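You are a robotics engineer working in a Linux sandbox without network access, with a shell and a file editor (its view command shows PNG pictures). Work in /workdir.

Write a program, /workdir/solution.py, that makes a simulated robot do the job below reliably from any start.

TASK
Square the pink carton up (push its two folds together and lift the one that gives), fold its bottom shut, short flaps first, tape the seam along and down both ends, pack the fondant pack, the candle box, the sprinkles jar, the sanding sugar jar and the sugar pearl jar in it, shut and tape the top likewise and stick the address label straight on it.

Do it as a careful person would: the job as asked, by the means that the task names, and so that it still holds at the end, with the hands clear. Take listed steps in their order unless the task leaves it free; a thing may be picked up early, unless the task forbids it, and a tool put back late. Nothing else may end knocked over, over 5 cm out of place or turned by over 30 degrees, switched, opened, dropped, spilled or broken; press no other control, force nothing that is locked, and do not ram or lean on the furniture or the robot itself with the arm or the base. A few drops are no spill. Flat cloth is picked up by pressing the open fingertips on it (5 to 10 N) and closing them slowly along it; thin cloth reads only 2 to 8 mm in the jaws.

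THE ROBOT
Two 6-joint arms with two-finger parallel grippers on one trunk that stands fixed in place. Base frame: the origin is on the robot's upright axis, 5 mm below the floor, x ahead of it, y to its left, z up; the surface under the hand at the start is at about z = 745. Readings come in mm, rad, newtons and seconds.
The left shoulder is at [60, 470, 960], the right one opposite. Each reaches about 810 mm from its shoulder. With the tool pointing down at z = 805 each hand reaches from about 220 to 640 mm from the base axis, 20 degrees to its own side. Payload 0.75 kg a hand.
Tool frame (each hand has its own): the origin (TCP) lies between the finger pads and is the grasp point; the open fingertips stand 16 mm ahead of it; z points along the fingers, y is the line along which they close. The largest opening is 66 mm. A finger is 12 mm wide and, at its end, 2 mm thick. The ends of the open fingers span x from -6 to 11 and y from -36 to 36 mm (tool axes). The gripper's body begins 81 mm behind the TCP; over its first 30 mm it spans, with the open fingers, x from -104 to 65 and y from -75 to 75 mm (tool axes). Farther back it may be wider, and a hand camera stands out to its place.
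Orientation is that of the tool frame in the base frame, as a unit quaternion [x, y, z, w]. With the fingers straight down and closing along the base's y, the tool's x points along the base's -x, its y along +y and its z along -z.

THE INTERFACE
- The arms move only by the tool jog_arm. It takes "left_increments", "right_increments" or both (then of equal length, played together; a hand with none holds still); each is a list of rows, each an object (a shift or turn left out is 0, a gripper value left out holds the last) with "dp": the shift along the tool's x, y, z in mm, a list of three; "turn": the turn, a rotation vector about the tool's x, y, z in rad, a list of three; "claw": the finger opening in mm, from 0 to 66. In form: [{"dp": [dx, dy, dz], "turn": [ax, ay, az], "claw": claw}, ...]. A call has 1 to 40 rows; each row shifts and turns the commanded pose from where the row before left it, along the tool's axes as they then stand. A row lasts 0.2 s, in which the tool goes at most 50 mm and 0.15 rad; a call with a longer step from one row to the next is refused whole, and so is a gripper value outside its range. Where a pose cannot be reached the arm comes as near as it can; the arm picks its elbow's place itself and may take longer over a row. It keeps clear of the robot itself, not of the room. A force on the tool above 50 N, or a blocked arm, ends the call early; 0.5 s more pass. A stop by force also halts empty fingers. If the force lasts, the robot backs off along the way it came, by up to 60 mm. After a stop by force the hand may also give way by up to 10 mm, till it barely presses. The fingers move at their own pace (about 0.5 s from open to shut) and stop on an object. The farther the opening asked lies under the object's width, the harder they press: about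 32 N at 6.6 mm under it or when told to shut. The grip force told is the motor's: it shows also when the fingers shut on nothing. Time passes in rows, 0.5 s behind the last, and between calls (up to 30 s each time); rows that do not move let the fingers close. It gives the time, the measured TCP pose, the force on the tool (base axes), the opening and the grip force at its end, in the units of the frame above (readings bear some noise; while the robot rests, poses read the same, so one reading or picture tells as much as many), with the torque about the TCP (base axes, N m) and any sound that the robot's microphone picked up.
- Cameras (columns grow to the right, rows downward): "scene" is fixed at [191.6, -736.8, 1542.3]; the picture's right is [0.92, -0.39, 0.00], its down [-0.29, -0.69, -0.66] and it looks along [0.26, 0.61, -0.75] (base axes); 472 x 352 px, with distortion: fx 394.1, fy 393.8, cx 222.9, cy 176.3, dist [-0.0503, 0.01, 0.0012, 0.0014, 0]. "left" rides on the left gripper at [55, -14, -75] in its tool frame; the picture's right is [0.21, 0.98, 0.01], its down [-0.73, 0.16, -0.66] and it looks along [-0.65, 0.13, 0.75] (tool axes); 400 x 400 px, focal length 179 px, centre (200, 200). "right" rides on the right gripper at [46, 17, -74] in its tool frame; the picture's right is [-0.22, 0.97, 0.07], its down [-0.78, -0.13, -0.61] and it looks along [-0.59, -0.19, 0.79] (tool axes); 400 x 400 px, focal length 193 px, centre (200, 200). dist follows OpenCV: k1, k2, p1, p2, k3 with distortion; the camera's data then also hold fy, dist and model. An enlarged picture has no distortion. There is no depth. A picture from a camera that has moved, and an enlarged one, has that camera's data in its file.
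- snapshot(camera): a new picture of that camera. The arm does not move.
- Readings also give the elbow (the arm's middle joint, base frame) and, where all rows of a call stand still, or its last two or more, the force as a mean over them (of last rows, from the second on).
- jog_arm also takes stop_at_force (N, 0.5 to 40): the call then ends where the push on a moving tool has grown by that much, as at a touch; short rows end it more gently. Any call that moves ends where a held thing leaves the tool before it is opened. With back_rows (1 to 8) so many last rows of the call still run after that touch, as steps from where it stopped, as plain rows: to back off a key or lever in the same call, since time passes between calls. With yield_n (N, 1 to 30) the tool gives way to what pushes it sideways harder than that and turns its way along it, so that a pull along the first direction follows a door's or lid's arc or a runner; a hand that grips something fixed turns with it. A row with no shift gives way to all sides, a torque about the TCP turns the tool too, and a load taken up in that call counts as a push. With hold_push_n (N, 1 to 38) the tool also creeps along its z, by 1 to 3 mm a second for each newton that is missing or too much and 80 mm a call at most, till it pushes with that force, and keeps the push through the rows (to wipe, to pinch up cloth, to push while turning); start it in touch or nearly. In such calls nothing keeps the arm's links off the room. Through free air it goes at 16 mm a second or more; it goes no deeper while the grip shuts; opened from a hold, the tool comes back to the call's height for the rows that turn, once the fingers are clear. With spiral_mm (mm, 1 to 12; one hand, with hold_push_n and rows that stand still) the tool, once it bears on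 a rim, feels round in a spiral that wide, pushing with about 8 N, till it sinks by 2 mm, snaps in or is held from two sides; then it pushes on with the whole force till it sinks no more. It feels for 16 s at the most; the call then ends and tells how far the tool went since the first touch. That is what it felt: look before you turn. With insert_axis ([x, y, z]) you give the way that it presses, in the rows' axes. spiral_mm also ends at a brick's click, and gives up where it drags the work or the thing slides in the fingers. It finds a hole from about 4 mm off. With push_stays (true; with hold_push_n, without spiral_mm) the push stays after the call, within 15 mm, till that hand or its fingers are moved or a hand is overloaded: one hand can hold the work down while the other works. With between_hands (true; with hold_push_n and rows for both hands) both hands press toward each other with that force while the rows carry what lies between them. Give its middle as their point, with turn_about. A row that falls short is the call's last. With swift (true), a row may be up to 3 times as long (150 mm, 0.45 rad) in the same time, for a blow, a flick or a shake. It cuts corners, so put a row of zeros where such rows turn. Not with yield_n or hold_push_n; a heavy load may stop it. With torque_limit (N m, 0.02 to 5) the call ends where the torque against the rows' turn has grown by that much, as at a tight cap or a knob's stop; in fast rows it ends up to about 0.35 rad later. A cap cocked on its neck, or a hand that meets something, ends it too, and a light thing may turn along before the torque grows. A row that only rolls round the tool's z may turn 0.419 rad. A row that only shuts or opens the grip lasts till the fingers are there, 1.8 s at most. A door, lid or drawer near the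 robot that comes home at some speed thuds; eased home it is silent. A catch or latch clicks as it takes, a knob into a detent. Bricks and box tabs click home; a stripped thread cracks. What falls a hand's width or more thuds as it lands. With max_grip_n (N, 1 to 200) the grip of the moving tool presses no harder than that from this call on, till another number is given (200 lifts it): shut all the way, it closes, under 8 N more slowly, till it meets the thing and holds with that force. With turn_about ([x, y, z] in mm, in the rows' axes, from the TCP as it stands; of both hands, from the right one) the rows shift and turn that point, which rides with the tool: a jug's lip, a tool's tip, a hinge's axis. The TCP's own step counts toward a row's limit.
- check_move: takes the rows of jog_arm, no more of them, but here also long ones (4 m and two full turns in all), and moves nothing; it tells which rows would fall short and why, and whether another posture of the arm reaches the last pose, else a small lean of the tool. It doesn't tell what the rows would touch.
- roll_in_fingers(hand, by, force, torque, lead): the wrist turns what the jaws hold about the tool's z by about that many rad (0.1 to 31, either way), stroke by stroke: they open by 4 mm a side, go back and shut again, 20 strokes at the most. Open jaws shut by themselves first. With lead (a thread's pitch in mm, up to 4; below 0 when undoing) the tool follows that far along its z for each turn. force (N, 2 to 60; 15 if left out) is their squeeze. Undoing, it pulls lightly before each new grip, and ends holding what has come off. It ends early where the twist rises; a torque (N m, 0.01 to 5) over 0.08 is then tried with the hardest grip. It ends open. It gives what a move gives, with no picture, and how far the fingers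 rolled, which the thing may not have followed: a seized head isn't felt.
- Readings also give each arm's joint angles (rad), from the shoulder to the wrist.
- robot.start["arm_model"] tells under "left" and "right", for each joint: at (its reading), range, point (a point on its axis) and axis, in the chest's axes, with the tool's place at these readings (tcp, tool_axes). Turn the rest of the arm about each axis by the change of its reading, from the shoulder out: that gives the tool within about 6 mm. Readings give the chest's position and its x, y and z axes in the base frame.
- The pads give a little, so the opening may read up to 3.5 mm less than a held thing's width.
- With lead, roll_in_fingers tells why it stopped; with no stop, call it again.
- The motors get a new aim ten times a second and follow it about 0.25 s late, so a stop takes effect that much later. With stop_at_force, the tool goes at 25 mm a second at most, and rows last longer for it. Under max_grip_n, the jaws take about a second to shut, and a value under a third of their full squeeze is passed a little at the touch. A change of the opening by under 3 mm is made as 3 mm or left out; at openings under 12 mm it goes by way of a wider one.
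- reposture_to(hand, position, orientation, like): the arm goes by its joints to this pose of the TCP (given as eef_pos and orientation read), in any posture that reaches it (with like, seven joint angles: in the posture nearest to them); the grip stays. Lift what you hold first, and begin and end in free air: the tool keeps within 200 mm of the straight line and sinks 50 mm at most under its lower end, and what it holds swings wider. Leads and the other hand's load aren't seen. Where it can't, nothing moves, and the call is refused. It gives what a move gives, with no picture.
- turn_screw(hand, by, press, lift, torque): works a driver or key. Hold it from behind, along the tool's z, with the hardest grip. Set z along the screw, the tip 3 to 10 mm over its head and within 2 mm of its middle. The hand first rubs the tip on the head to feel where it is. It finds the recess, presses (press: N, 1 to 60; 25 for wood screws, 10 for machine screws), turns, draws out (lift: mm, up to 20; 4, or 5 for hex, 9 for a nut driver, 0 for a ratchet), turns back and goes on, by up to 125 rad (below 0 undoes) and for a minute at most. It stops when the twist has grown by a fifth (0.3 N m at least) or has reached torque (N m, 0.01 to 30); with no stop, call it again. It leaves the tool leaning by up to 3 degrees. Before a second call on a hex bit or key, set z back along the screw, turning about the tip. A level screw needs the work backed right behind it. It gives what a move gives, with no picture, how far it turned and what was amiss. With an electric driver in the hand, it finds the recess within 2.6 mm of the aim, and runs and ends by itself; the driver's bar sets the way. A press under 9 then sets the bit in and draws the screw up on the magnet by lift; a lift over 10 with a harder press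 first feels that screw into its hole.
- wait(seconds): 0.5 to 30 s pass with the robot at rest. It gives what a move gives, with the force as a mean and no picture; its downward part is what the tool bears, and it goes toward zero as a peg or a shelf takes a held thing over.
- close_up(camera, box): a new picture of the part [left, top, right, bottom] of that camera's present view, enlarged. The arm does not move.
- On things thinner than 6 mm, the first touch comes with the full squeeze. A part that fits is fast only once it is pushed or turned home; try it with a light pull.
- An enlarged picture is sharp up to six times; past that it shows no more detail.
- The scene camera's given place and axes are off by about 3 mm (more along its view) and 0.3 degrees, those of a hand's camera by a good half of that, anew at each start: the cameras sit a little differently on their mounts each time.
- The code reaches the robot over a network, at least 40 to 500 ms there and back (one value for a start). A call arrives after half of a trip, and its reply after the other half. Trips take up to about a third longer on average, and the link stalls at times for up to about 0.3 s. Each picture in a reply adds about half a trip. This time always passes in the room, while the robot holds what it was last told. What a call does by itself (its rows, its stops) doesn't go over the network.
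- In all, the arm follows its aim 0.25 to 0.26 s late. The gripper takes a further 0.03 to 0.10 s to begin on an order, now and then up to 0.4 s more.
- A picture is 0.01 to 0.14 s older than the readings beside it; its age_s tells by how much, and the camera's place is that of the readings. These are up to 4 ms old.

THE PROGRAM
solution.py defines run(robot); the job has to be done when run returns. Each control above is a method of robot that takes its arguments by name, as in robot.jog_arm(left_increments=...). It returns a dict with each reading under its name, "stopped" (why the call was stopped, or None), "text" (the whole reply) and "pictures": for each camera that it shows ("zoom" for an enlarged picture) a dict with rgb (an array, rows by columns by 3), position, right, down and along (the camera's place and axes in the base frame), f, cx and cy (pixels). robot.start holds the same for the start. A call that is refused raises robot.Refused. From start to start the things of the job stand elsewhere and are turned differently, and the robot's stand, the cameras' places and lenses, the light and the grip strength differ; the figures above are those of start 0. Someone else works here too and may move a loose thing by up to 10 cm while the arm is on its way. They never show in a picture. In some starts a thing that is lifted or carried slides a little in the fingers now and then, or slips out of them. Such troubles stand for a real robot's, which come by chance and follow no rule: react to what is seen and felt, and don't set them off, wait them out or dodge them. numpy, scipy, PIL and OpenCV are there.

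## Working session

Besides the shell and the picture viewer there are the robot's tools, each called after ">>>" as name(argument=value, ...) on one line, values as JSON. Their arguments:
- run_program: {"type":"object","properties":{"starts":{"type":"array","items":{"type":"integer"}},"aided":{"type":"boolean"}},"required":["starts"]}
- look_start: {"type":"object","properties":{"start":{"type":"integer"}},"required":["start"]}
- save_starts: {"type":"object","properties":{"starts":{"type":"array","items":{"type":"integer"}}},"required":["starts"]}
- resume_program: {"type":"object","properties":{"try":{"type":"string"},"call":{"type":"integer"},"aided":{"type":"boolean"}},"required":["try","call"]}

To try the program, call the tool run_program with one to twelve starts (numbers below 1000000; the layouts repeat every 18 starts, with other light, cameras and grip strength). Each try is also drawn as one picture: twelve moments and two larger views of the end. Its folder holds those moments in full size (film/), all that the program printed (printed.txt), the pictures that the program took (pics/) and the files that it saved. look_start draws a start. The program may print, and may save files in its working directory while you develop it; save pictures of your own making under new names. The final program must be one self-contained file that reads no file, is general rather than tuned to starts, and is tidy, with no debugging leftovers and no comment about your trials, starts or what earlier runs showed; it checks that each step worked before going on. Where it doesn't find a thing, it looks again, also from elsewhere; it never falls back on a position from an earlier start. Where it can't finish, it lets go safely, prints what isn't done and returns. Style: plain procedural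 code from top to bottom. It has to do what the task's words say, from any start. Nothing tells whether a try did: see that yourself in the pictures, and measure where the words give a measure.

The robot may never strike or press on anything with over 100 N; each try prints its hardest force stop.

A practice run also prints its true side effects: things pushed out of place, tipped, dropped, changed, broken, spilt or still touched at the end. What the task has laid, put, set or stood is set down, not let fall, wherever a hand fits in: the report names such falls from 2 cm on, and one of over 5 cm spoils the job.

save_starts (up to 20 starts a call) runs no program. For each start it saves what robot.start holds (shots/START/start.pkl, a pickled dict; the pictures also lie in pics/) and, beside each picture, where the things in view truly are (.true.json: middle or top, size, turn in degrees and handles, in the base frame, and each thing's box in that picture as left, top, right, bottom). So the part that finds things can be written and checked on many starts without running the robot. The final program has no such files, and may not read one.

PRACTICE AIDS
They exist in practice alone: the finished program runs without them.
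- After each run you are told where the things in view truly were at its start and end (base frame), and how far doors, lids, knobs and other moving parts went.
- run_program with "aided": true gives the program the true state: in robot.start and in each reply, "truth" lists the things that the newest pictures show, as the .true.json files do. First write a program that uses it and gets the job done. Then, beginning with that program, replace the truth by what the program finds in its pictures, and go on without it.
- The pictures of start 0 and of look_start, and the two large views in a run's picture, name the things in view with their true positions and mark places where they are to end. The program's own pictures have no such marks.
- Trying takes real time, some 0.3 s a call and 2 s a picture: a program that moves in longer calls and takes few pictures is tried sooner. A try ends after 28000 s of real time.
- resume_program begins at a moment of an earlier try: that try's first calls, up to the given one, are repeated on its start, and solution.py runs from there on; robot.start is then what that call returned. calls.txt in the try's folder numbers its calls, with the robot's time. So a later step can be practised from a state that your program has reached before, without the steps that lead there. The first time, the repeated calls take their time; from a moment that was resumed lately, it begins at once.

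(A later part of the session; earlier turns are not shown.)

```bash
cd /workdir && ls src && wc -l src/*.py && cat src/flaps.py
```

```text
base.py
base_old.py
carton.py
dev.py
dev0.py
flaps.py
flip.py
goods.py
label.py
open.py
room.py
see.py
survey.py
tape.py
things.py
  366 src/base.py
  198 src/base_old.py
   81 src/carton.py
  150 src/dev.py
   19 src/dev0.py
  156 src/flaps.py
   24 src/flip.py
  188 src/goods.py
   58 src/label.py
  174 src/open.py
   61 src/room.py
  148 src/see.py
   92 src/survey.py
  116 src/tape.py
  142 src/things.py
 1973 total


# ---------------------------------------------------------------- the flaps

def flap_hinge(box, flap):
    """The way out of the carton at an upper flap, the way along its hinge, the hinge's middle and its length."""
    C, a, m = box
    return {"near": (-a, m, C - 111.5 * a - 3.5 * UP, 146), "far": (a, m, C + 111.5 * a - 3.5 * UP, 146),
            "left": (m, a, C + 76.5 * m, 220), "right": (-m, a, C - 76.5 * m, 220)}[flap]


def on_flap(box, flap, angle, radius, R, along=0.0, face=1, press=0.0, claw=0, finger=0):
    """A way point with the fingertips on a flap that is folded in by `angle`, on its outer (1) or inner (-1) face.

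    `along` is the place along the hinge, ahead or to the left; `finger` picks one fingertip of an open hand."""
    out, side, hinge, _ = flap_hinge(box, flap)
    s, c = np.sin(np.radians(angle)), np.cos(np.radians(angle))
    normal = face * (c * out + s * UP)
    tip = hinge + along * side + radius * (c * UP - s * out) + 3 * normal
    return way(tip - R @ vec(0, finger * (claw / 2 + 1), TIP), R, claw, -press * normal)


def raised(point, by):
    return dict(point, p=point["p"] + (by * UP if np.isscalar(by) else by), push=None)


def pushing(point, push):
    return dict(point, push=np.r_[push, 0, 0, 0])


def slant(direction, pitch):
    return unit(direction) * np.cos(np.radians(pitch)) - UP * np.sin(np.radians(pitch))


def set_carton():
    """Draw the standing carton to the work place by its right flap."""
    for _ in range(5):
        box = C, a, m = see_carton()
        shift_by, turn_by = (S["work"] - C) * (1, 1, 0), wrap(S["yaw"] - bearing(a))
        if np.linalg.norm(shift_by) < 9 and abs(turn_by) < 3.5:
            return box
        p, swing = C - 76.5 * m + 55 * spin(a, -S["standing"][7]) @ UP, []
        for t in np.linspace(0, 1, 6):
            Q = spin(UP, turn_by * t)
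            swing.append(way(C + shift_by * t + Q @ (p - C), Q @ aim(0.3 * (Q @ a)[0] * a - UP, x=-a)))
        travel(right=onto("right", dict(raised(swing[0], 60), claw=60), *swing))
        move(right=[swing[0], way(claw=0), way()] + swing + [way(), way(claw=40), way(), raised(swing[-1], 70)], speed=80, turn=0.08)
        stand_back(["right"])
        S["standing"][:3] = *S["work"][:2], S["yaw"]
    raise Failed("the carton could not be set in its place")


def splay(kind, most):
    box = C, a, m = see_carton()
    arcs = {}
    for hand, flap in zip(HANDS, kind):
        R = aim(-UP - (m - 0.4 * a if hand == "left" else -0.6 * m), x=-UP)
        arcs[hand] = [on_flap(box, flap, angle, radius, R, face=-1, press=press) for angle, radius, press in
                      ((40, 70, 0), (10, 55, 1), (-0.3 * most, 48, 3), (-0.6 * most, 48, 4), (-0.8 * most, 48, 5), (-most, 48, 6), (-0.5 * most, 52, 0))]
    travel(**{hand: [onto(hand, raised(arc[0], 45), *arc), arc[0]] for hand, arc in arcs.items()})
    move(**{hand: arc[1:] + [raised(arc[-1], 70)] for hand, arc in arcs.items()}, speed=70)
    S["folds"][[FLAPS.index(flap) for flap in kind]] = -0.5 * most
    stand_back()


def erect():
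    box = C, a, m = see_carton()
    arcs = {}
    for hand in HANDS:
        R = aim(-SIDE[hand] * m - 0.45 * UP, x=-UP)
        arcs[hand] = [on_flap(box, hand, angle, radius, R, press=press, claw=50) for angle, radius, press in
                      ((-75, 100, 0), (-55, 55, 1), (-25, 55, 3), (6, 55, 4), (-40, 60, 0))]
    travel(**{hand: [onto(hand, raised(arc[0], 90), *arc), arc[0]] for hand, arc in arcs.items()})
    move(**{hand: arc[1:] + [raised(arc[-1], 130)] for hand, arc in arcs.items()}, speed=70)
    S["folds"][[1, 3]] = -20
    stand_back()


def fold_far_flap():
    """Hold the carton by its near flap, draw the far one in, and take that end's edge between the right fingers."""
    box = C, a, m = S["box"] = see_carton()
    start, R = min(S["standing"][4], S["standing"][6], 0) - 5, aim(-0.8 * m - UP, x=-m)
    gather = ((start - 20, 65 - start / 2, 0), (start, 58, 0.5), (0, 55, 1))
    hold = [on_flap(box, "near", angle, radius, R, 15, 1, press, 50, 1) for angle, radius, press in gather] + [on_flap(box, "near", 3, 55, R, 15)]
    pull = [on_flap(box, "far", angle, radius, aim(np.interp(angle, (-40, 75), (0.5, 0)) * m - UP, x=m), -8, 1, press, 50, 1)
            for angle, radius, press in gather + ((25, 58, 2), (50, 58, 3), (80, 54, 4), (110, 50, 4))]
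    travel(left=[onto("left", raised(hold[0], 50), *hold), hold[0]], right=[onto("right", raised(pull[0], 50), *pull), pull[0]])
    move(left=hold[1:] + [way()] * 3, right=pull[1:3], speed=60)
    move(left=[pushing(hold[-1], press * a) for press in (2, 2.5, 1.5, 0)], right=pull[3:], speed=60)
    tips(); peek(C, 240)
    move(right=[raised(pull[-1], 80), astride(12, 66, 56), astride(14, 0, 56)], speed=80)
    if S["height"] > 150:
        move(right=[astride(16, -30, 60, 4), astride(8, -30, 19, 4)] + [astride(8, -30, 19, 4)] * 10, speed=60)
        tips(); peek(C, 240)
        move(right=astride(13, -30, 30, 4))
    else:
        move(right=[astride(16, -20, 60, 12), astride(20, -20, 48, 12)], speed=60)
    tips(); peek(C, 240); mark('far')
    travel(left=[way(claw=40), way(), way(hold[-1]["p"] - 60 * R[:, 2])])


def astride(inside, height, claw, press=0):
    """A way point with one of the right fingers outside the far wall and the other over the far flap."""
    C, a, m = S["box"]
    return way(C + (111.5 - inside) * a + (height + TIP - 3.5) * UP, aim(-UP, x=m), claw, -press * UP)


def fold_near_flap():
    """Push the near flap in with one finger of the left hand, the other one passing outside the left flap."""
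    box = C, a, m = S["box"]

    def fork(angle, radius, along, ahead, down, roll=0, claw=66):
        R = spin(slant(a, 24), roll) @ aim(slant(a, 24), x=-UP)
        return pushing(on_flap(box, "near", angle, radius, R, along, claw=claw, finger=-1), ahead * a - down * UP)

    push = [fork(*step) for step in ((-25, 65, 36, 0, 0), (0, 62, 36, 1, 0), (25, 62, 30, 3, 1), (50, 62, 20, 3, 2), (75, 56, 14, 1.5, 4), (94, 48, 12, 1, 14))]
    travel(left=[onto("left", raised(push[0], 60), *push), push[0]])
    for i, j in ((1, 3), (3, 4), (4, 7)):
        move(left=push[i:j], speed=60)
        tips(); peek(C, 240)
    if S["height"] < 150:
        move(left=[fork(95, 47, 30, 0, 10, roll, claw) for roll, claw in ((15, 66), (50, 66), (80, 54), (90, 42))], speed=40)
        tips(); peek(C, 240)
    mark('fork')
    move(right=[astride(16, -20, 60), astride(16, 10, 60), astride(16, 90, 60)], speed=80)


def fold_right_flap():
    """Fold the right flap over the short ones, and draw the left hand out as it comes down.

    The upper finger ends on the flap and the lower one at the wall, where it keeps the carton from sliding."""
    box = C, a, m = S["box"]
    arc = [on_flap(box, "right", angle, radius, aim(slant(m, 48), x=-a), -62, 1, press, 66, 1) for angle, radius, press in
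           ((-35, 65, 0), (0, 58, 2), (25, 58, 4), (50, 56, 5), (65, 50, 6), (75, 47, 8), (90, 45, 11))]
    travel(right=[onto("right", raised(arc[0], 70), *arc), arc[0]])
    move(right=arc[1:-2], speed=60)
    rep(); peek(C, 240); mark('right')
    p = aimed("left")[0]
    move(left=[way(p + 3 * UP - 15 * a, claw=66), way(p - 50 * a + 10 * UP), way(p - 75 * a + 28 * UP)], right=arc[-2:], speed=60)
    rep(); peek(C, 240); mark('out')


def hold_seam():
    """Fold the left flap, then reach over the seam with that finger, so that its pad holds both long flaps down."""
    box = C, a, m = S["box"]
    R = aim(slant(spin(UP, -40) @ a, 48), x=a)
    fold = [on_flap(box, "left", angle, radius, R, -88, 1, press, 66, 1) for angle, radius, press in
            ((-30, 62, 0), (0, 58, 1), (25, 58, 3), (50, 58, 4), (70, 58, 5), (90, 58, 7), (82, 62, 0), (84, 85, 0), (90, 84, 4), (90, 84, 12))]
    travel(left=[way(aimed("left")[0] + 60 * UP + 40 * m), onto("left", raised(fold[0], 70), *fold), fold[0]])
    move(left=fold[1:6], speed=60)
    rep('crease'); peek(C, 240)
    move(left=fold[6:], speed=40)
    rep('hold'); peek(C, 240)
    travel(right=[way(), way(aimed("right")[0] + 30 * UP - 30 * m), way(aimed("right")[0] + 80 * UP - 140 * m)])
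    S["folds"][:] = 90
    stand_back(["right"])
```

```bash
cd /workdir && cat src/tape.py && cat tmp/whole.py
```

```text
# ---------------------------------------------------------------- the tape gun

GUN_TILT = spin(vec(0, 1, 0), 20)
ROLLER = vec(-192, -32, -8) @ GUN_TILT           # in the tool frame
GUN_AXES = GUN_TILT.T @ np.diag([-1.0, 1, -1])
GUN_POINTS = ROLLER + np.vstack([lattice((-154, -46, 3), (6, 114, 3), (-28, 28, 2)), lattice((0, 14, 2), (-14, 14, 2), (-28, 28, 2))]) @ GUN_AXES.T


def gun_ways(swing, lift=0):
    """Way points that roll the gun, which lies on its side, up onto its roller; it is shifted and turned by `swing`."""
    handle, u = vec(*S["seen"]["gun"][:2], S["table"] + 29), heading(S["seen"]["gun"][2])
    v, ways = np.cross(UP, u), []
    R, p, foot = aim(-UP, x=-u) @ GUN_TILT, handle + 45 * u - 6 * UP, handle + 232 * u - 40 * v - 29 * UP
    for t in np.linspace(0, 1, 5):
        Q = spin(UP, swing[2] * t) @ spin(v, 20 * t) @ spin(u, 70 * t)
        ways.append(way(vec(*p[:2] + swing[:2] * t, S["table"] + (Q @ (p - foot))[2] + lift * t), Q @ R))
    return ways


def best_swing():
    """The least shift and turn with which the arm gets the gun up, clear of the other things."""
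    swings, others = [], [S["things"]["leaflet"], PLATFORM, block(S["work"], spin(UP, S["yaw"]), (230, 170, 360))]
    for swing in lattice((-100, 100, 5), (-50, 150, 5), (-90, 30, 9)):
        ways = gun_ways(swing)
        rollers = np.array([w["p"] + w["R"] @ ROLLER for w in ways])
        if on_table(rollers).min() > min(on_table(rollers)[0] - 5, 25) and reaches("right", raised(ways[0], 100), *ways, raised(ways[-1], 170)):
            room = min(gaps(np.vstack([hand_points(w["p"], w["R"], 20), w["p"] + GUN_POINTS @ w["R"].T]), others).min() for w in ways)
            swings.append((5 * min(room, 35) - np.linalg.norm(rollers[-1] - rollers[0]) - 0.3 * abs(swing[2]), swing))
    if not swings:
        raise Failed("the tape gun is out of reach")
    log('swing', *max(swings, key=lambda s: s[0]))
    return max(swings, key=lambda s: s[0])[1]


def take_gun():
    for _ in range(5):
        before, S["swing"] = S["seen"]["gun"], best_swing()
        ways = gun_ways(S["swing"])
        travel(right=onto("right", dict(raised(ways[0], 100), claw=60), *ways))
        look_for("gun", "right")
        if np.abs(S["seen"]["gun"] - before).max() < 12:
            ways = gun_ways(S["swing"])
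            travel(right=dict(raised(ways[0], 50), claw=45))
            move(right=[ways[0], way(claw=0), way()], speed=80, max_grip_n=200)
            rep('gun', 'right')
            if 12 < opening("right") < 28:
                move(right=ways[1:] + [raised(ways[-1], 170)], speed=100)
            if 12 < opening("right") < 28:
                return
            let_go("right", 50)
    raise Failed("the tape gun could not be taken")


def return_gun():
    ways = gun_ways(S["swing"], 12)[::-1]
    travel(right=onto("right", raised(ways[0], 170), *ways))
    move(right=ways + [way(claw=45), way(), raised(ways[-1], 120)], speed=100)


def gun_at(box, s, z, lean, ahead=0, up=0):
    """A way point with the gun's roller at s along the seam and z over it, and its handle leaning toward the robot."""
    C, a, m = box
    R, push = spin(m, -lean) @ np.column_stack([-UP, a, -m]) @ GUN_AXES.T, ahead * a + up * UP
    return way(C + s * a + z * UP - R @ ROLLER, R, push=np.r_[push, np.cross(R @ ROLLER / 1000, push)])


def choose_work_place(height):
    """Where the carton of that height is to stand: as far ahead as the leaflet leaves room for the gun, up to a limit."""
    leaflet = S["things"]["leaflet"]
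    for x in range(415, 344, -5):
        S["work"], S["yaw"] = vec(max(x, S["edge"] + 147), WORK_Y, S["table"]), np.interp(x, (345, 385), (-9, -15))
        far = gun_at((S["work"] + height * UP, heading(S["yaw"]), heading(S["yaw"] + 90)), 142, -60, -7)
        if ((leaflet["centre"] - far["p"] - GUN_POINTS @ far["R"].T) @ leaflet["axes"][:, 0]).min() > -10:
            return


def tape_wall(box, s, places):
    """Press the roller on an end wall till the tape is heard to run off, while the left hand pushes the other way."""
    inward = -np.sign(s)
    for press in (5.5, 7, 8.5):
        move(right=[gun_at(box, s, z, lean, inward * share * press, -share) for z, lean, share in places],
             left=[pushing(way(), -inward * max(share * press - 1.5, 0) * box[1] - 12 * UP) for _, _, share in places], speed=30)
        rp(box)
        if "rip" in S["heard"]:
            return
    raise Failed("the tape did not stick to the carton's end")


def roll_tape(box):
    """Lay the tape up the far end, along the seam and down the near end, and cut it there."""
    C, a, m = box
    far, top, near, cut = [[gun_at(box, *place) for place in places] for places in (
        ((144, -31, -7), (126, -31, -7, -0.5), (128, -10, -7), (133, 2, -7), (130, 34, -5)),
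        ((103, 38, 0), (86, 28, 0), (80, 14, 0, -1, -6), (40, 14, 0, -1, -9)),
        ((-95, 14, 10, -1, -9), (-112, 15, 20, -1, -2), (-138, 14, 35, -1), (-142, 0, 52, -1), (-135, -18, 58, 0, -1)),
        ((-125, -44, 52, 2, -1), (-126, -48, 42, 2, -2), (-130, -48, 30, 2, -2), (-180, -20, 30), (-190, 60, 0)))]
    hold = pushing(way(), -12 * UP)
    travel(right=[onto("right", raised(far[0], 30 * UP - 130 * m), *far, *top, *near, *cut), raised(far[0], -30 * m)])
    travel(right=far[0], speed=60)
    rp(box); mark('pre')
    tape_wall(box, 125, [(-31, -7, share) for share in (0.2, 0.6, 1, 1)])
    move(left=hold, right=far[1:], speed=40)
    for _ in range(4):
        if pose("right")[0][2] < far[-1]["p"][2] - 5:
            travel(right=far[-1], speed=40)
    rp(box)
    move(right=top, speed=40); rp(box)
    anchor, p = on_flap(box, "left", 90, 28, aim(slant(spin(UP, -70) @ a, 48), x=a), -30, 1, 12, 66, 1), aimed("left")[0]
    travel(left=[way(), way(p + 25 * UP - 25 * a), way(p + 80 * UP - 30 * a + 60 * m), onto("left", raised(anchor, 60 * UP + 25 * m), anchor), raised(anchor, 12)])
    move(left=[raised(anchor, 0), anchor], speed=60); rp(box); mark('anchor')
    move(right=near, speed=50); rp(box)
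    tape_wall(box, -125, [(-20, 58, 0.2), (-22, 58, 0.6), (-24, 58, 1), (-44, 54, 1)])
    move(left=hold, right=cut, speed=50); rp(box)
    travel(left=[way(), raised(anchor, 30 * UP + 15 * m), raised(anchor, 90 * UP + 100 * m)], right=[way(), way(), raised(cut[-1], 50 * a - 150 * m)]); mark('cut')
def shut_and_tape(k):
    fold_far_flap(); fold_near_flap(); fold_right_flap(); hold_seam(); mark(k+'hold')
def taping(k):
    box=see_carton(); stand_back(["right"]); take_gun(); roll_tape(box); stand_back(['left']); return_gun(); stand_back(['right']); peek(S['work']+S['height']*UP,200); mark(k+'taped')
def s_survey(): survey(); gauge(); stand_back()
def s_open():
    if not square_up(): raise Failed('not square')
STEPS=[('survey',s_survey),('square',open_carton),('stood',stand_on_end),('set',set_carton),('bshut',lambda:shut_and_tape('b')),('btape',lambda:taping('b')),
 ('flip',turn_over),('set2',set_carton),('splay',lambda:(splay(HANDS,100),splay(('near','far'),82))),('pack',pack),('erect',erect),('tshut',lambda:shut_and_tape('t')),('ttape',lambda:taping('t')),('label',stick_label)]
def steps(first=None,last=None):
    N=[s[0] for s in STEPS]
    for k,f in STEPS[N.index(first) if first else 0:N.index(last)+1 if last else None]: S['step']=k; f(); mark(k)
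def tried(first=None,last=None):
    import traceback
    try: steps(first,last); log('END ok')
    except Exception as e:
        log('END',S['step'],repr(e)[:200],[(f.name,f.lineno) for f in traceback.extract_tb(e.__traceback__)][2:7]); peek(S['work']+60*UP,330)
```

```bash
cd /workdir && cat src/base.py
```

```text
import re

import cv2
import numpy as np
from scipy.optimize import least_squares
from scipy.spatial.transform import Rotation

HANDS = ("left", "right")
SIDE = {"left": 1.0, "right": -1.0}
UP = np.array([0.0, 0.0, 1.0])
TIP = 16.0              # the fingertips stand this far ahead of the TCP

S = {}                  # what is known so far: the robot, its last reading, the commanded poses, the things


class Failed(Exception):
    """A step did not work and could not be put right."""


# ---------------------------------------------------------------- geometry

def vec(*v):
    return np.array(v, float)


def unit(v):
    return np.asarray(v, float) / np.linalg.norm(v)


def heading(deg):
    return vec(np.cos(np.radians(deg)), np.sin(np.radians(deg)), 0)


def bearing(v):
    return np.degrees(np.arctan2(v[1], v[0]))


def wrap(deg, period=360.0):
    return (deg + period / 2) % period - period / 2


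def spin(axis, deg):
    return Rotation.from_rotvec(unit(axis) * np.radians(deg)).as_matrix()


def rotvec(R):
    return Rotation.from_matrix(R).as_rotvec()


def rotmat(v):
    return Rotation.from_rotvec(v).as_matrix()


def aim(z, y=None, x=None):
    """Tool axes with the fingers along z, and the tool's y or x as near as can be to the one given."""
    z = unit(z)
    y = unit(np.cross(z, x)) if y is None else unit(y - z * np.dot(y, z))
    return np.column_stack([np.cross(y, z), y, z])


# ---------------------------------------------------------------- the arms

UPPER_ARM, FOREARM, HAND = 305.85, 300.0, 199.7
ELBOW_SET = np.arctan2(59.55, 300.0)
LOW = vec(-3.054, -1.815, 0.035, -3.054, -1.832, -3.054)
HIGH = vec(3.054, 1.221, 3.106, 3.054, 2.199, 3.054)
STIFFNESS = vec(50, 230, 230, 65, 45, 10)       # of the joints, N m for each radian
FRICTION = vec(4, 12, 12, 4, 3, 8) / 1000       # so many radians a joint stays behind its motor's aim
SAG = vec(15, 30, 35, 60, 60, 60) / 1000        # and at most so many it gives way under the weight
LONGEST_LEAD = 75.0     # the robot drops a command that lies farther than this from the tool
STATE = ("aim", "lead", "push", "sense")
MIRROR = np.diag([1.0, -1.0, 1.0])
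TOOL_AT_ZERO = np.array([[0.0, 0, 1], [0, 1, 0], [-1, 0, 0]])


def about(i, rad):
    c, s = np.cos(rad), np.sin(rad)
    R = np.eye(3)
    j, k = (i + 1) % 3, (i + 2) % 3
    R[j, j], R[j, k], R[k, j], R[k, k] = c, -s, s, c
    return R


def arm_points(hand, q):
    """Elbow, wrist, TCP and tool axes at the six joint angles q."""
    R = about(2, q[0]) @ about(1, q[1])
    elbow = vec(60, -470, 960) + R @ vec(59.55, 0, 300)
    R = R @ about(1, q[2] - np.pi / 2)
    wrist = elbow + FOREARM * R[:, 0]
    R = R @ about(0, q[3]) @ about(1, q[4]) @ about(0, q[5])
    M = MIRROR if hand == "left" else np.eye(3)
    return *(np.array([elbow, wrist, wrist + HAND * R[:, 0]]) @ M + S["base"][hand]), M @ R @ TOOL_AT_ZERO @ M


def joints_for(hand, p, R, near):
    """The joint angles nearest to `near` for a pose, whatever their range; None beyond the arm's length."""
    p = p - S["base"][hand]
    if hand == "left":
        p, R = MIRROR @ p, MIRROR @ R @ MIRROR
    w = p - HAND * R[:, 2] - vec(60, -470, 960)
    out, far = np.hypot(w[0], w[1]), np.linalg.norm(w)
    if not 120 < far < UPPER_ARM + FOREARM - 1:
        return None
    lift = np.arccos((UPPER_ARM ** 2 + far ** 2 - FOREARM ** 2) / (2 * UPPER_ARM * far))
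    bend = np.arccos((far ** 2 - UPPER_ARM ** 2 - FOREARM ** 2) / (2 * UPPER_ARM * FOREARM))
    q = [np.arctan2(w[1], w[0]), np.arctan2(out, w[2]) - lift - ELBOW_SET, bend + ELBOW_SET]
    W = (about(2, q[0]) @ about(1, q[1] + q[2] - np.pi / 2)).T @ R @ TOOL_AT_ZERO.T
    ways = []
    for s in (1, -1):
        way = vec(*q, np.arctan2(s * W[1, 0], -s * W[2, 0]), s * np.arccos(np.clip(W[0, 0], -1, 1)),
                  np.arctan2(s * W[0, 1], s * W[0, 2]))
        ways.append(near + wrap(way - near, 2 * np.pi))
    return min(ways, key=lambda way: np.abs(way - near).sum())


def joint_room(q):
    return -1.0 if q is None else min((q - LOW).min(), (HIGH - q).min())


def jacobian(hand, q):
    """Metres and radians at the TCP for each radian of each joint."""
    p, R = arm_points(hand, q)[2:]
    columns = []
    for nudge in 1e-5 * np.eye(6):
        p1, R1 = arm_points(hand, q + nudge)[2:]
        columns.append(np.r_[(p1 - p) / 1000, rotvec(R1 @ R.T)] / 1e-5)
    return np.column_stack(columns)


def read_pose(hand):
    r = S["reading"]
    return r[hand + "_eef_pos"] + S["base"][hand], Rotation.from_quat(r[hand + "_orientation"]).as_matrix()


def joints(hand):
    """The true joint angles: those read, put right by the offsets found in the calibration."""
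    q = np.delete(np.array(S["reading"][hand + "_joint angles"], float), 2)
    finer = joints_for(hand, *read_pose(hand), q)
    return (q if finer is None or np.abs(finer - q).max() > 0.03 else finer) + S["offset"][hand]


def pose(hand):
    return arm_points(hand, joints(hand))[2:]


def force(hand):
    return np.array(S["reading"][hand + "_wrist_force"], float)


def moment(hand):
    return np.array(S["reading"][hand + "_moment"], float)


def opening(hand):
    return S["reading"][hand + "_gripper_width"]


def aimed(hand):
    return arm_points(hand, S["aim"][hand])[2:]


def way(p=None, R=None, claw=None, push=None, q=None):
    """A way point: reached along a line, or with all joints turning evenly if they are given.

    `push` is the force that the hand is to press with there, with or without a torque about the TCP."""
    return dict(p=p, R=R, claw=claw, push=None if push is None else np.r_[push, 0, 0, 0][:6], q=q)


def lowest(hand, q):
    return hand_points(*arm_points(hand, q)[2:], 66)[:, 2].min()


def leg(hand, q0, point, speed, turn, rows=None):
    """The joint angles from q0 to a way point, one row apart; on a way by the joints the hand is kept from dipping."""
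    p0, R0 = arm_points(hand, q0)[2:]
    if point["q"] is not None:
        change = point["q"] - q0
        rates = [jacobian(hand, q0 + t * change) @ change for t in np.linspace(0, 1, 5)]
        need = max(max(np.linalg.norm(r[:3]) * 5000 / speed, np.linalg.norm(r[3:]) / turn) for r in rates)
        rows = rows or int(max(need, np.abs(change).max() / 0.2)) + 1
        steps, floor = [q0 + change * k / rows for k in range(1, rows + 1)], min(lowest(hand, q0), lowest(hand, point["q"]))
        for q in steps:
            p = arm_points(hand, q)[2]
            q[1] -= max(floor - 3 - lowest(hand, q), 0) / np.hypot(p[0] - 60, p[1] - 470 * SIDE[hand])
        return steps
    shift = np.zeros(3) if point["p"] is None else point["p"] - p0
    twist = np.zeros(3) if point["R"] is None else rotvec(R0.T @ point["R"])
    rows = rows or int(max(np.linalg.norm(shift) * 5 / speed, np.linalg.norm(twist) / turn)) + 1
    out = [q0]
    for k in range(1, rows + 1):
        out.append(joints_for(hand, p0 + shift * k / rows, R0 @ rotmat(twist * k / rows), out[-1]))
        if joint_room(out[-1]) < 0:
            raise Failed(f"the {hand} arm does not reach {np.round(p0 + shift * k / rows)}")
    return out[1:]


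def ordered(hand, q, lead):
    """The pose to command so that the motors aim `lead` beyond the true joint angles q."""
    return arm_points(hand, np.clip(q + lead - S["offset"][hand], LOW + 0.01, HIGH - 0.01))[2:]


def lead_for(hand, q, push):
    """How far the motors must aim beyond the joint angles q for the hand to press with that force and torque."""
    J = jacobian(hand, q)
    lead = J.T @ push / STIFFNESS
    return lead / max(1.0, 1000 * np.linalg.norm(J[:3] @ lead) / (0.7 * LONGEST_LEAD))


def strain(hand):
    return np.linalg.norm(S["command"][hand][0] - read_pose(hand)[0])


def state_of(hand):
    return np.array([S[key][hand] for key in STATE])


def plan_rows(paths, speed, turn):
    """For each hand its rows, the hands in time with each other.

    A row holds the joint angles, the motors' lead, the part of it that is a push, the way that each joint last
    turned (its friction acts against that), and the opening."""
    plan = {hand: [(state_of(hand), None)] for hand in paths}
    for i in range(max(len(path) for path in paths.values())):
        points = {hand: path[min(i, len(path) - 1)] for hand, path in paths.items()}
        rows = max(len(leg(hand, plan[hand][-1][0][0], point, speed, turn)) for hand, point in points.items())
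        for hand, point in points.items():
            q0, _, push0, sense = plan[hand][-1][0]
            steps = leg(hand, q0, point, speed, turn, rows)
            push1 = 0 if point["push"] is None else lead_for(hand, steps[-1], point["push"])
            for k, (before, q) in enumerate(zip([q0] + steps, steps)):
                sense = np.clip(sense + (q - before) / 0.003, -1, 1)
                push = push0 + (push1 - push0) * (k + 1) / rows
                plan[hand].append((np.array([q, S["trim"][hand] + FRICTION * sense + push, push, sense]), point["claw"]))
    return {hand: rows[1:] for hand, rows in plan.items()}


def short_rows(plan):
    """The same plan, with rows that are too long for the robot split up."""
    fine, last = {hand: [] for hand in plan}, {hand: state_of(hand) for hand in plan}
    for rows in zip(*plan.values()):
        parts = 1
        for hand, (state, _) in zip(plan, rows):
            (p0, R0), (p1, R1) = ordered(hand, *last[hand][:2]), ordered(hand, *state[:2])
            parts = max(parts, 1 + int(max(np.linalg.norm(p1 - p0) / 45, np.linalg.norm(rotvec(R0.T @ R1)) / 0.135,
                                           np.abs(state[0] - last[hand][0]).max() / 0.25)))
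        for hand, (state, claw) in zip(plan, rows):
            fine[hand] += [(last[hand] + (state - last[hand]) * (k + 1) / parts, claw) for k in range(parts)]
            last[hand] = state
    return fine


def play(plan, options):
    """Send planned rows to the robot. Gives why they were stopped, or None, and the commanded poses on the way."""
    orders, passed = {}, {}
    for hand, rows in plan.items():
        passed[hand] = [S["command"][hand]] + [ordered(hand, *state[:2]) for state, _ in rows]
        orders[hand + "_increments"] = [
            {"dp": (R0.T @ (p1 - p0)).tolist(), "turn": rotvec(R0.T @ R1).tolist(),
             **({} if claw is None else {"claw": float(claw)})}
            for (p0, R0), (p1, R1), (_, claw) in zip(passed[hand], passed[hand][1:], rows)]
    S["reading"] = S["robot"].jog_arm(**orders, **options)
    S["heard"] += S["reading"].get("heard") or ""
    return S["reading"]["stopped"] or ("out of reach" if "out of reach" in S["reading"]["text"] else None), passed


def move(left=None, right=None, speed=150, turn=0.12, loose=True, **options):
    """Take the hands through way points. Gives why the move was stopped, or None.

    With `loose`, the move goes on when something that lay between the fingers leaves them."""
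    paths = {hand: [path] if isinstance(path, dict) else path for hand, path in zip(HANDS, (left, right)) if path}
    plan, restarts, S["heard"] = plan_rows(paths, speed, turn), 0, ""
    while any(plan.values()):
        plan = short_rows(plan)
        part = {hand: rows[:40] for hand, rows in plan.items()}
        stopped, passed = play(part, options)
        if stopped and loose and "left the tool" in stopped and restarts < 12:
            restarts += 1
            row = re.search(r"row (\d+)", stopped)
            count = len(next(iter(plan.values())))
            done = min(int(row[1]) if row else 40, 40, count - 1)
            plan = {hand: plan.get(hand, [(state_of(hand), None)] * count)[done:] for hand in HANDS}
            for hand in HANDS:
                take_stock(hand)
        elif stopped:
            for hand in part if "row's line" in stopped else HANDS:
                take_stock(hand, passed[hand] if "row's line" in stopped else None)
            return stopped
        else:
            for hand, rows in part.items():
                S["command"][hand] = passed[hand][-1]
                for key, value in zip(STATE, rows[-1][0]):
                    S[key][hand] = value
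            plan = {hand: rows[40:] for hand, rows in plan.items()}
            for hand in HANDS if max(map(strain, HANDS)) > LONGEST_LEAD else ():
                take_stock(hand)
    return None


def travel(left=None, right=None, speed=200, turn=0.12):
    """Move through free air, and learn from where the hands come to rest how much the joints sag there."""
    stopped = move(left, right, speed, turn)
    if stopped:
        raise Failed("a hand was stopped on its way: " + stopped)
    for hand, path in zip(HANDS, (left, right)):
        if path and (np.abs(S["aim"][hand] + S["lead"][hand] - joints(hand)) > SAG + vec(0, 0.025, 0, 0, 0, 0)).any():
            restate(hand)
        if path:
            short = S["aim"][hand] - joints(hand)
            S["trim"][hand] = np.clip(S["trim"][hand] + 0.8 * short, -SAG, SAG)
            S["aim"][hand], S["lead"][hand] = joints(hand), S["lead"][hand] + short


def restate(hand):
    """Give the robot the commanded pose outright: rows only add to it, and it is changed unasked near the robot."""
    p, R = S["command"][hand]
    before = S["aim"][hand] + S["lead"][hand] - joints(hand)
    try:
        S["reading"] = S["robot"].reposture_to(hand=hand, position=(p - S["base"][hand]).tolist(), like=list(S["reading"][hand + "_joint angles"]),
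                                               orientation=Rotation.from_matrix(R).as_quat().tolist())
    except S["robot"].Refused as e:
        log('refused', e)
    log(f"[{S['robot'].n}] restate", hand, (1000 * before).astype(int), (1000 * (S["aim"][hand] + S["lead"][hand] - joints(hand))).astype(int))


def take_stock(hand, line=None):
    """Note where a stop has left the commanded pose: on the rows' line as far as the tool got, or else at the tool."""
    p, R = read_pose(hand)
    places = [] if line else [(p, R)]
    for (p0, R0), (p1, R1) in zip(line, line[1:]) if line else []:
        t = np.clip(np.dot(p - p0, p1 - p0) / max(np.dot(p1 - p0, p1 - p0), 1e-9), 0, 1)
        places.append((p0 + t * (p1 - p0), R0 @ rotmat(t * rotvec(R0.T @ R1))))
    S["command"][hand] = min(places, key=lambda place: np.linalg.norm(place[0] - p))
    q = joints_for(hand, *S["command"][hand], joints(hand) - S["offset"][hand])
    S["aim"][hand] = joints(hand)
    S["lead"][hand] = np.zeros(6) if q is None else q + S["offset"][hand] - joints(hand)
    S["push"][hand], S["sense"][hand] = np.zeros(6), np.zeros(6)


def course(hand, *path):
    """The joint angles all along a path, begun with the wrist bent its usual way."""
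    steps = [joints_for(hand, path[0]["p"], path[0]["R"], vec(0, 0, 1.5, 0, 1.5, 0))]
    if steps[0] is not None and steps[0][4] < 0:
        steps[0] = wrap(steps[0] * vec(1, 1, 1, 1, -1, 1) + np.pi * vec(0, 0, 0, 1, 0, 1), 2 * np.pi)
    if joint_room(steps[0]) < 0:
        raise Failed(f"the {hand} arm does not reach {np.round(path[0]['p'])}")
    for point in path[1:]:
        steps += leg(hand, steps[-1], point, 150, 0.12)
    return np.array(steps)


def posture(hand, *path):
    return course(hand, *path)[0]


def onto(hand, *path):
    """A way point that takes the arm by its joints to the beginning of a path."""
    return way(q=posture(hand, *path), claw=path[0]["claw"])


def begin(robot):
    S.update(robot=robot, reading=robot.start, command={}, base={hand: np.zeros(3) for hand in HANDS})
    for key in STATE + ("trim", "offset"):
        S[key] = {hand: np.zeros(6) for hand in HANDS}
    for hand in HANDS:
        take_stock(hand)
        restate(hand)
```

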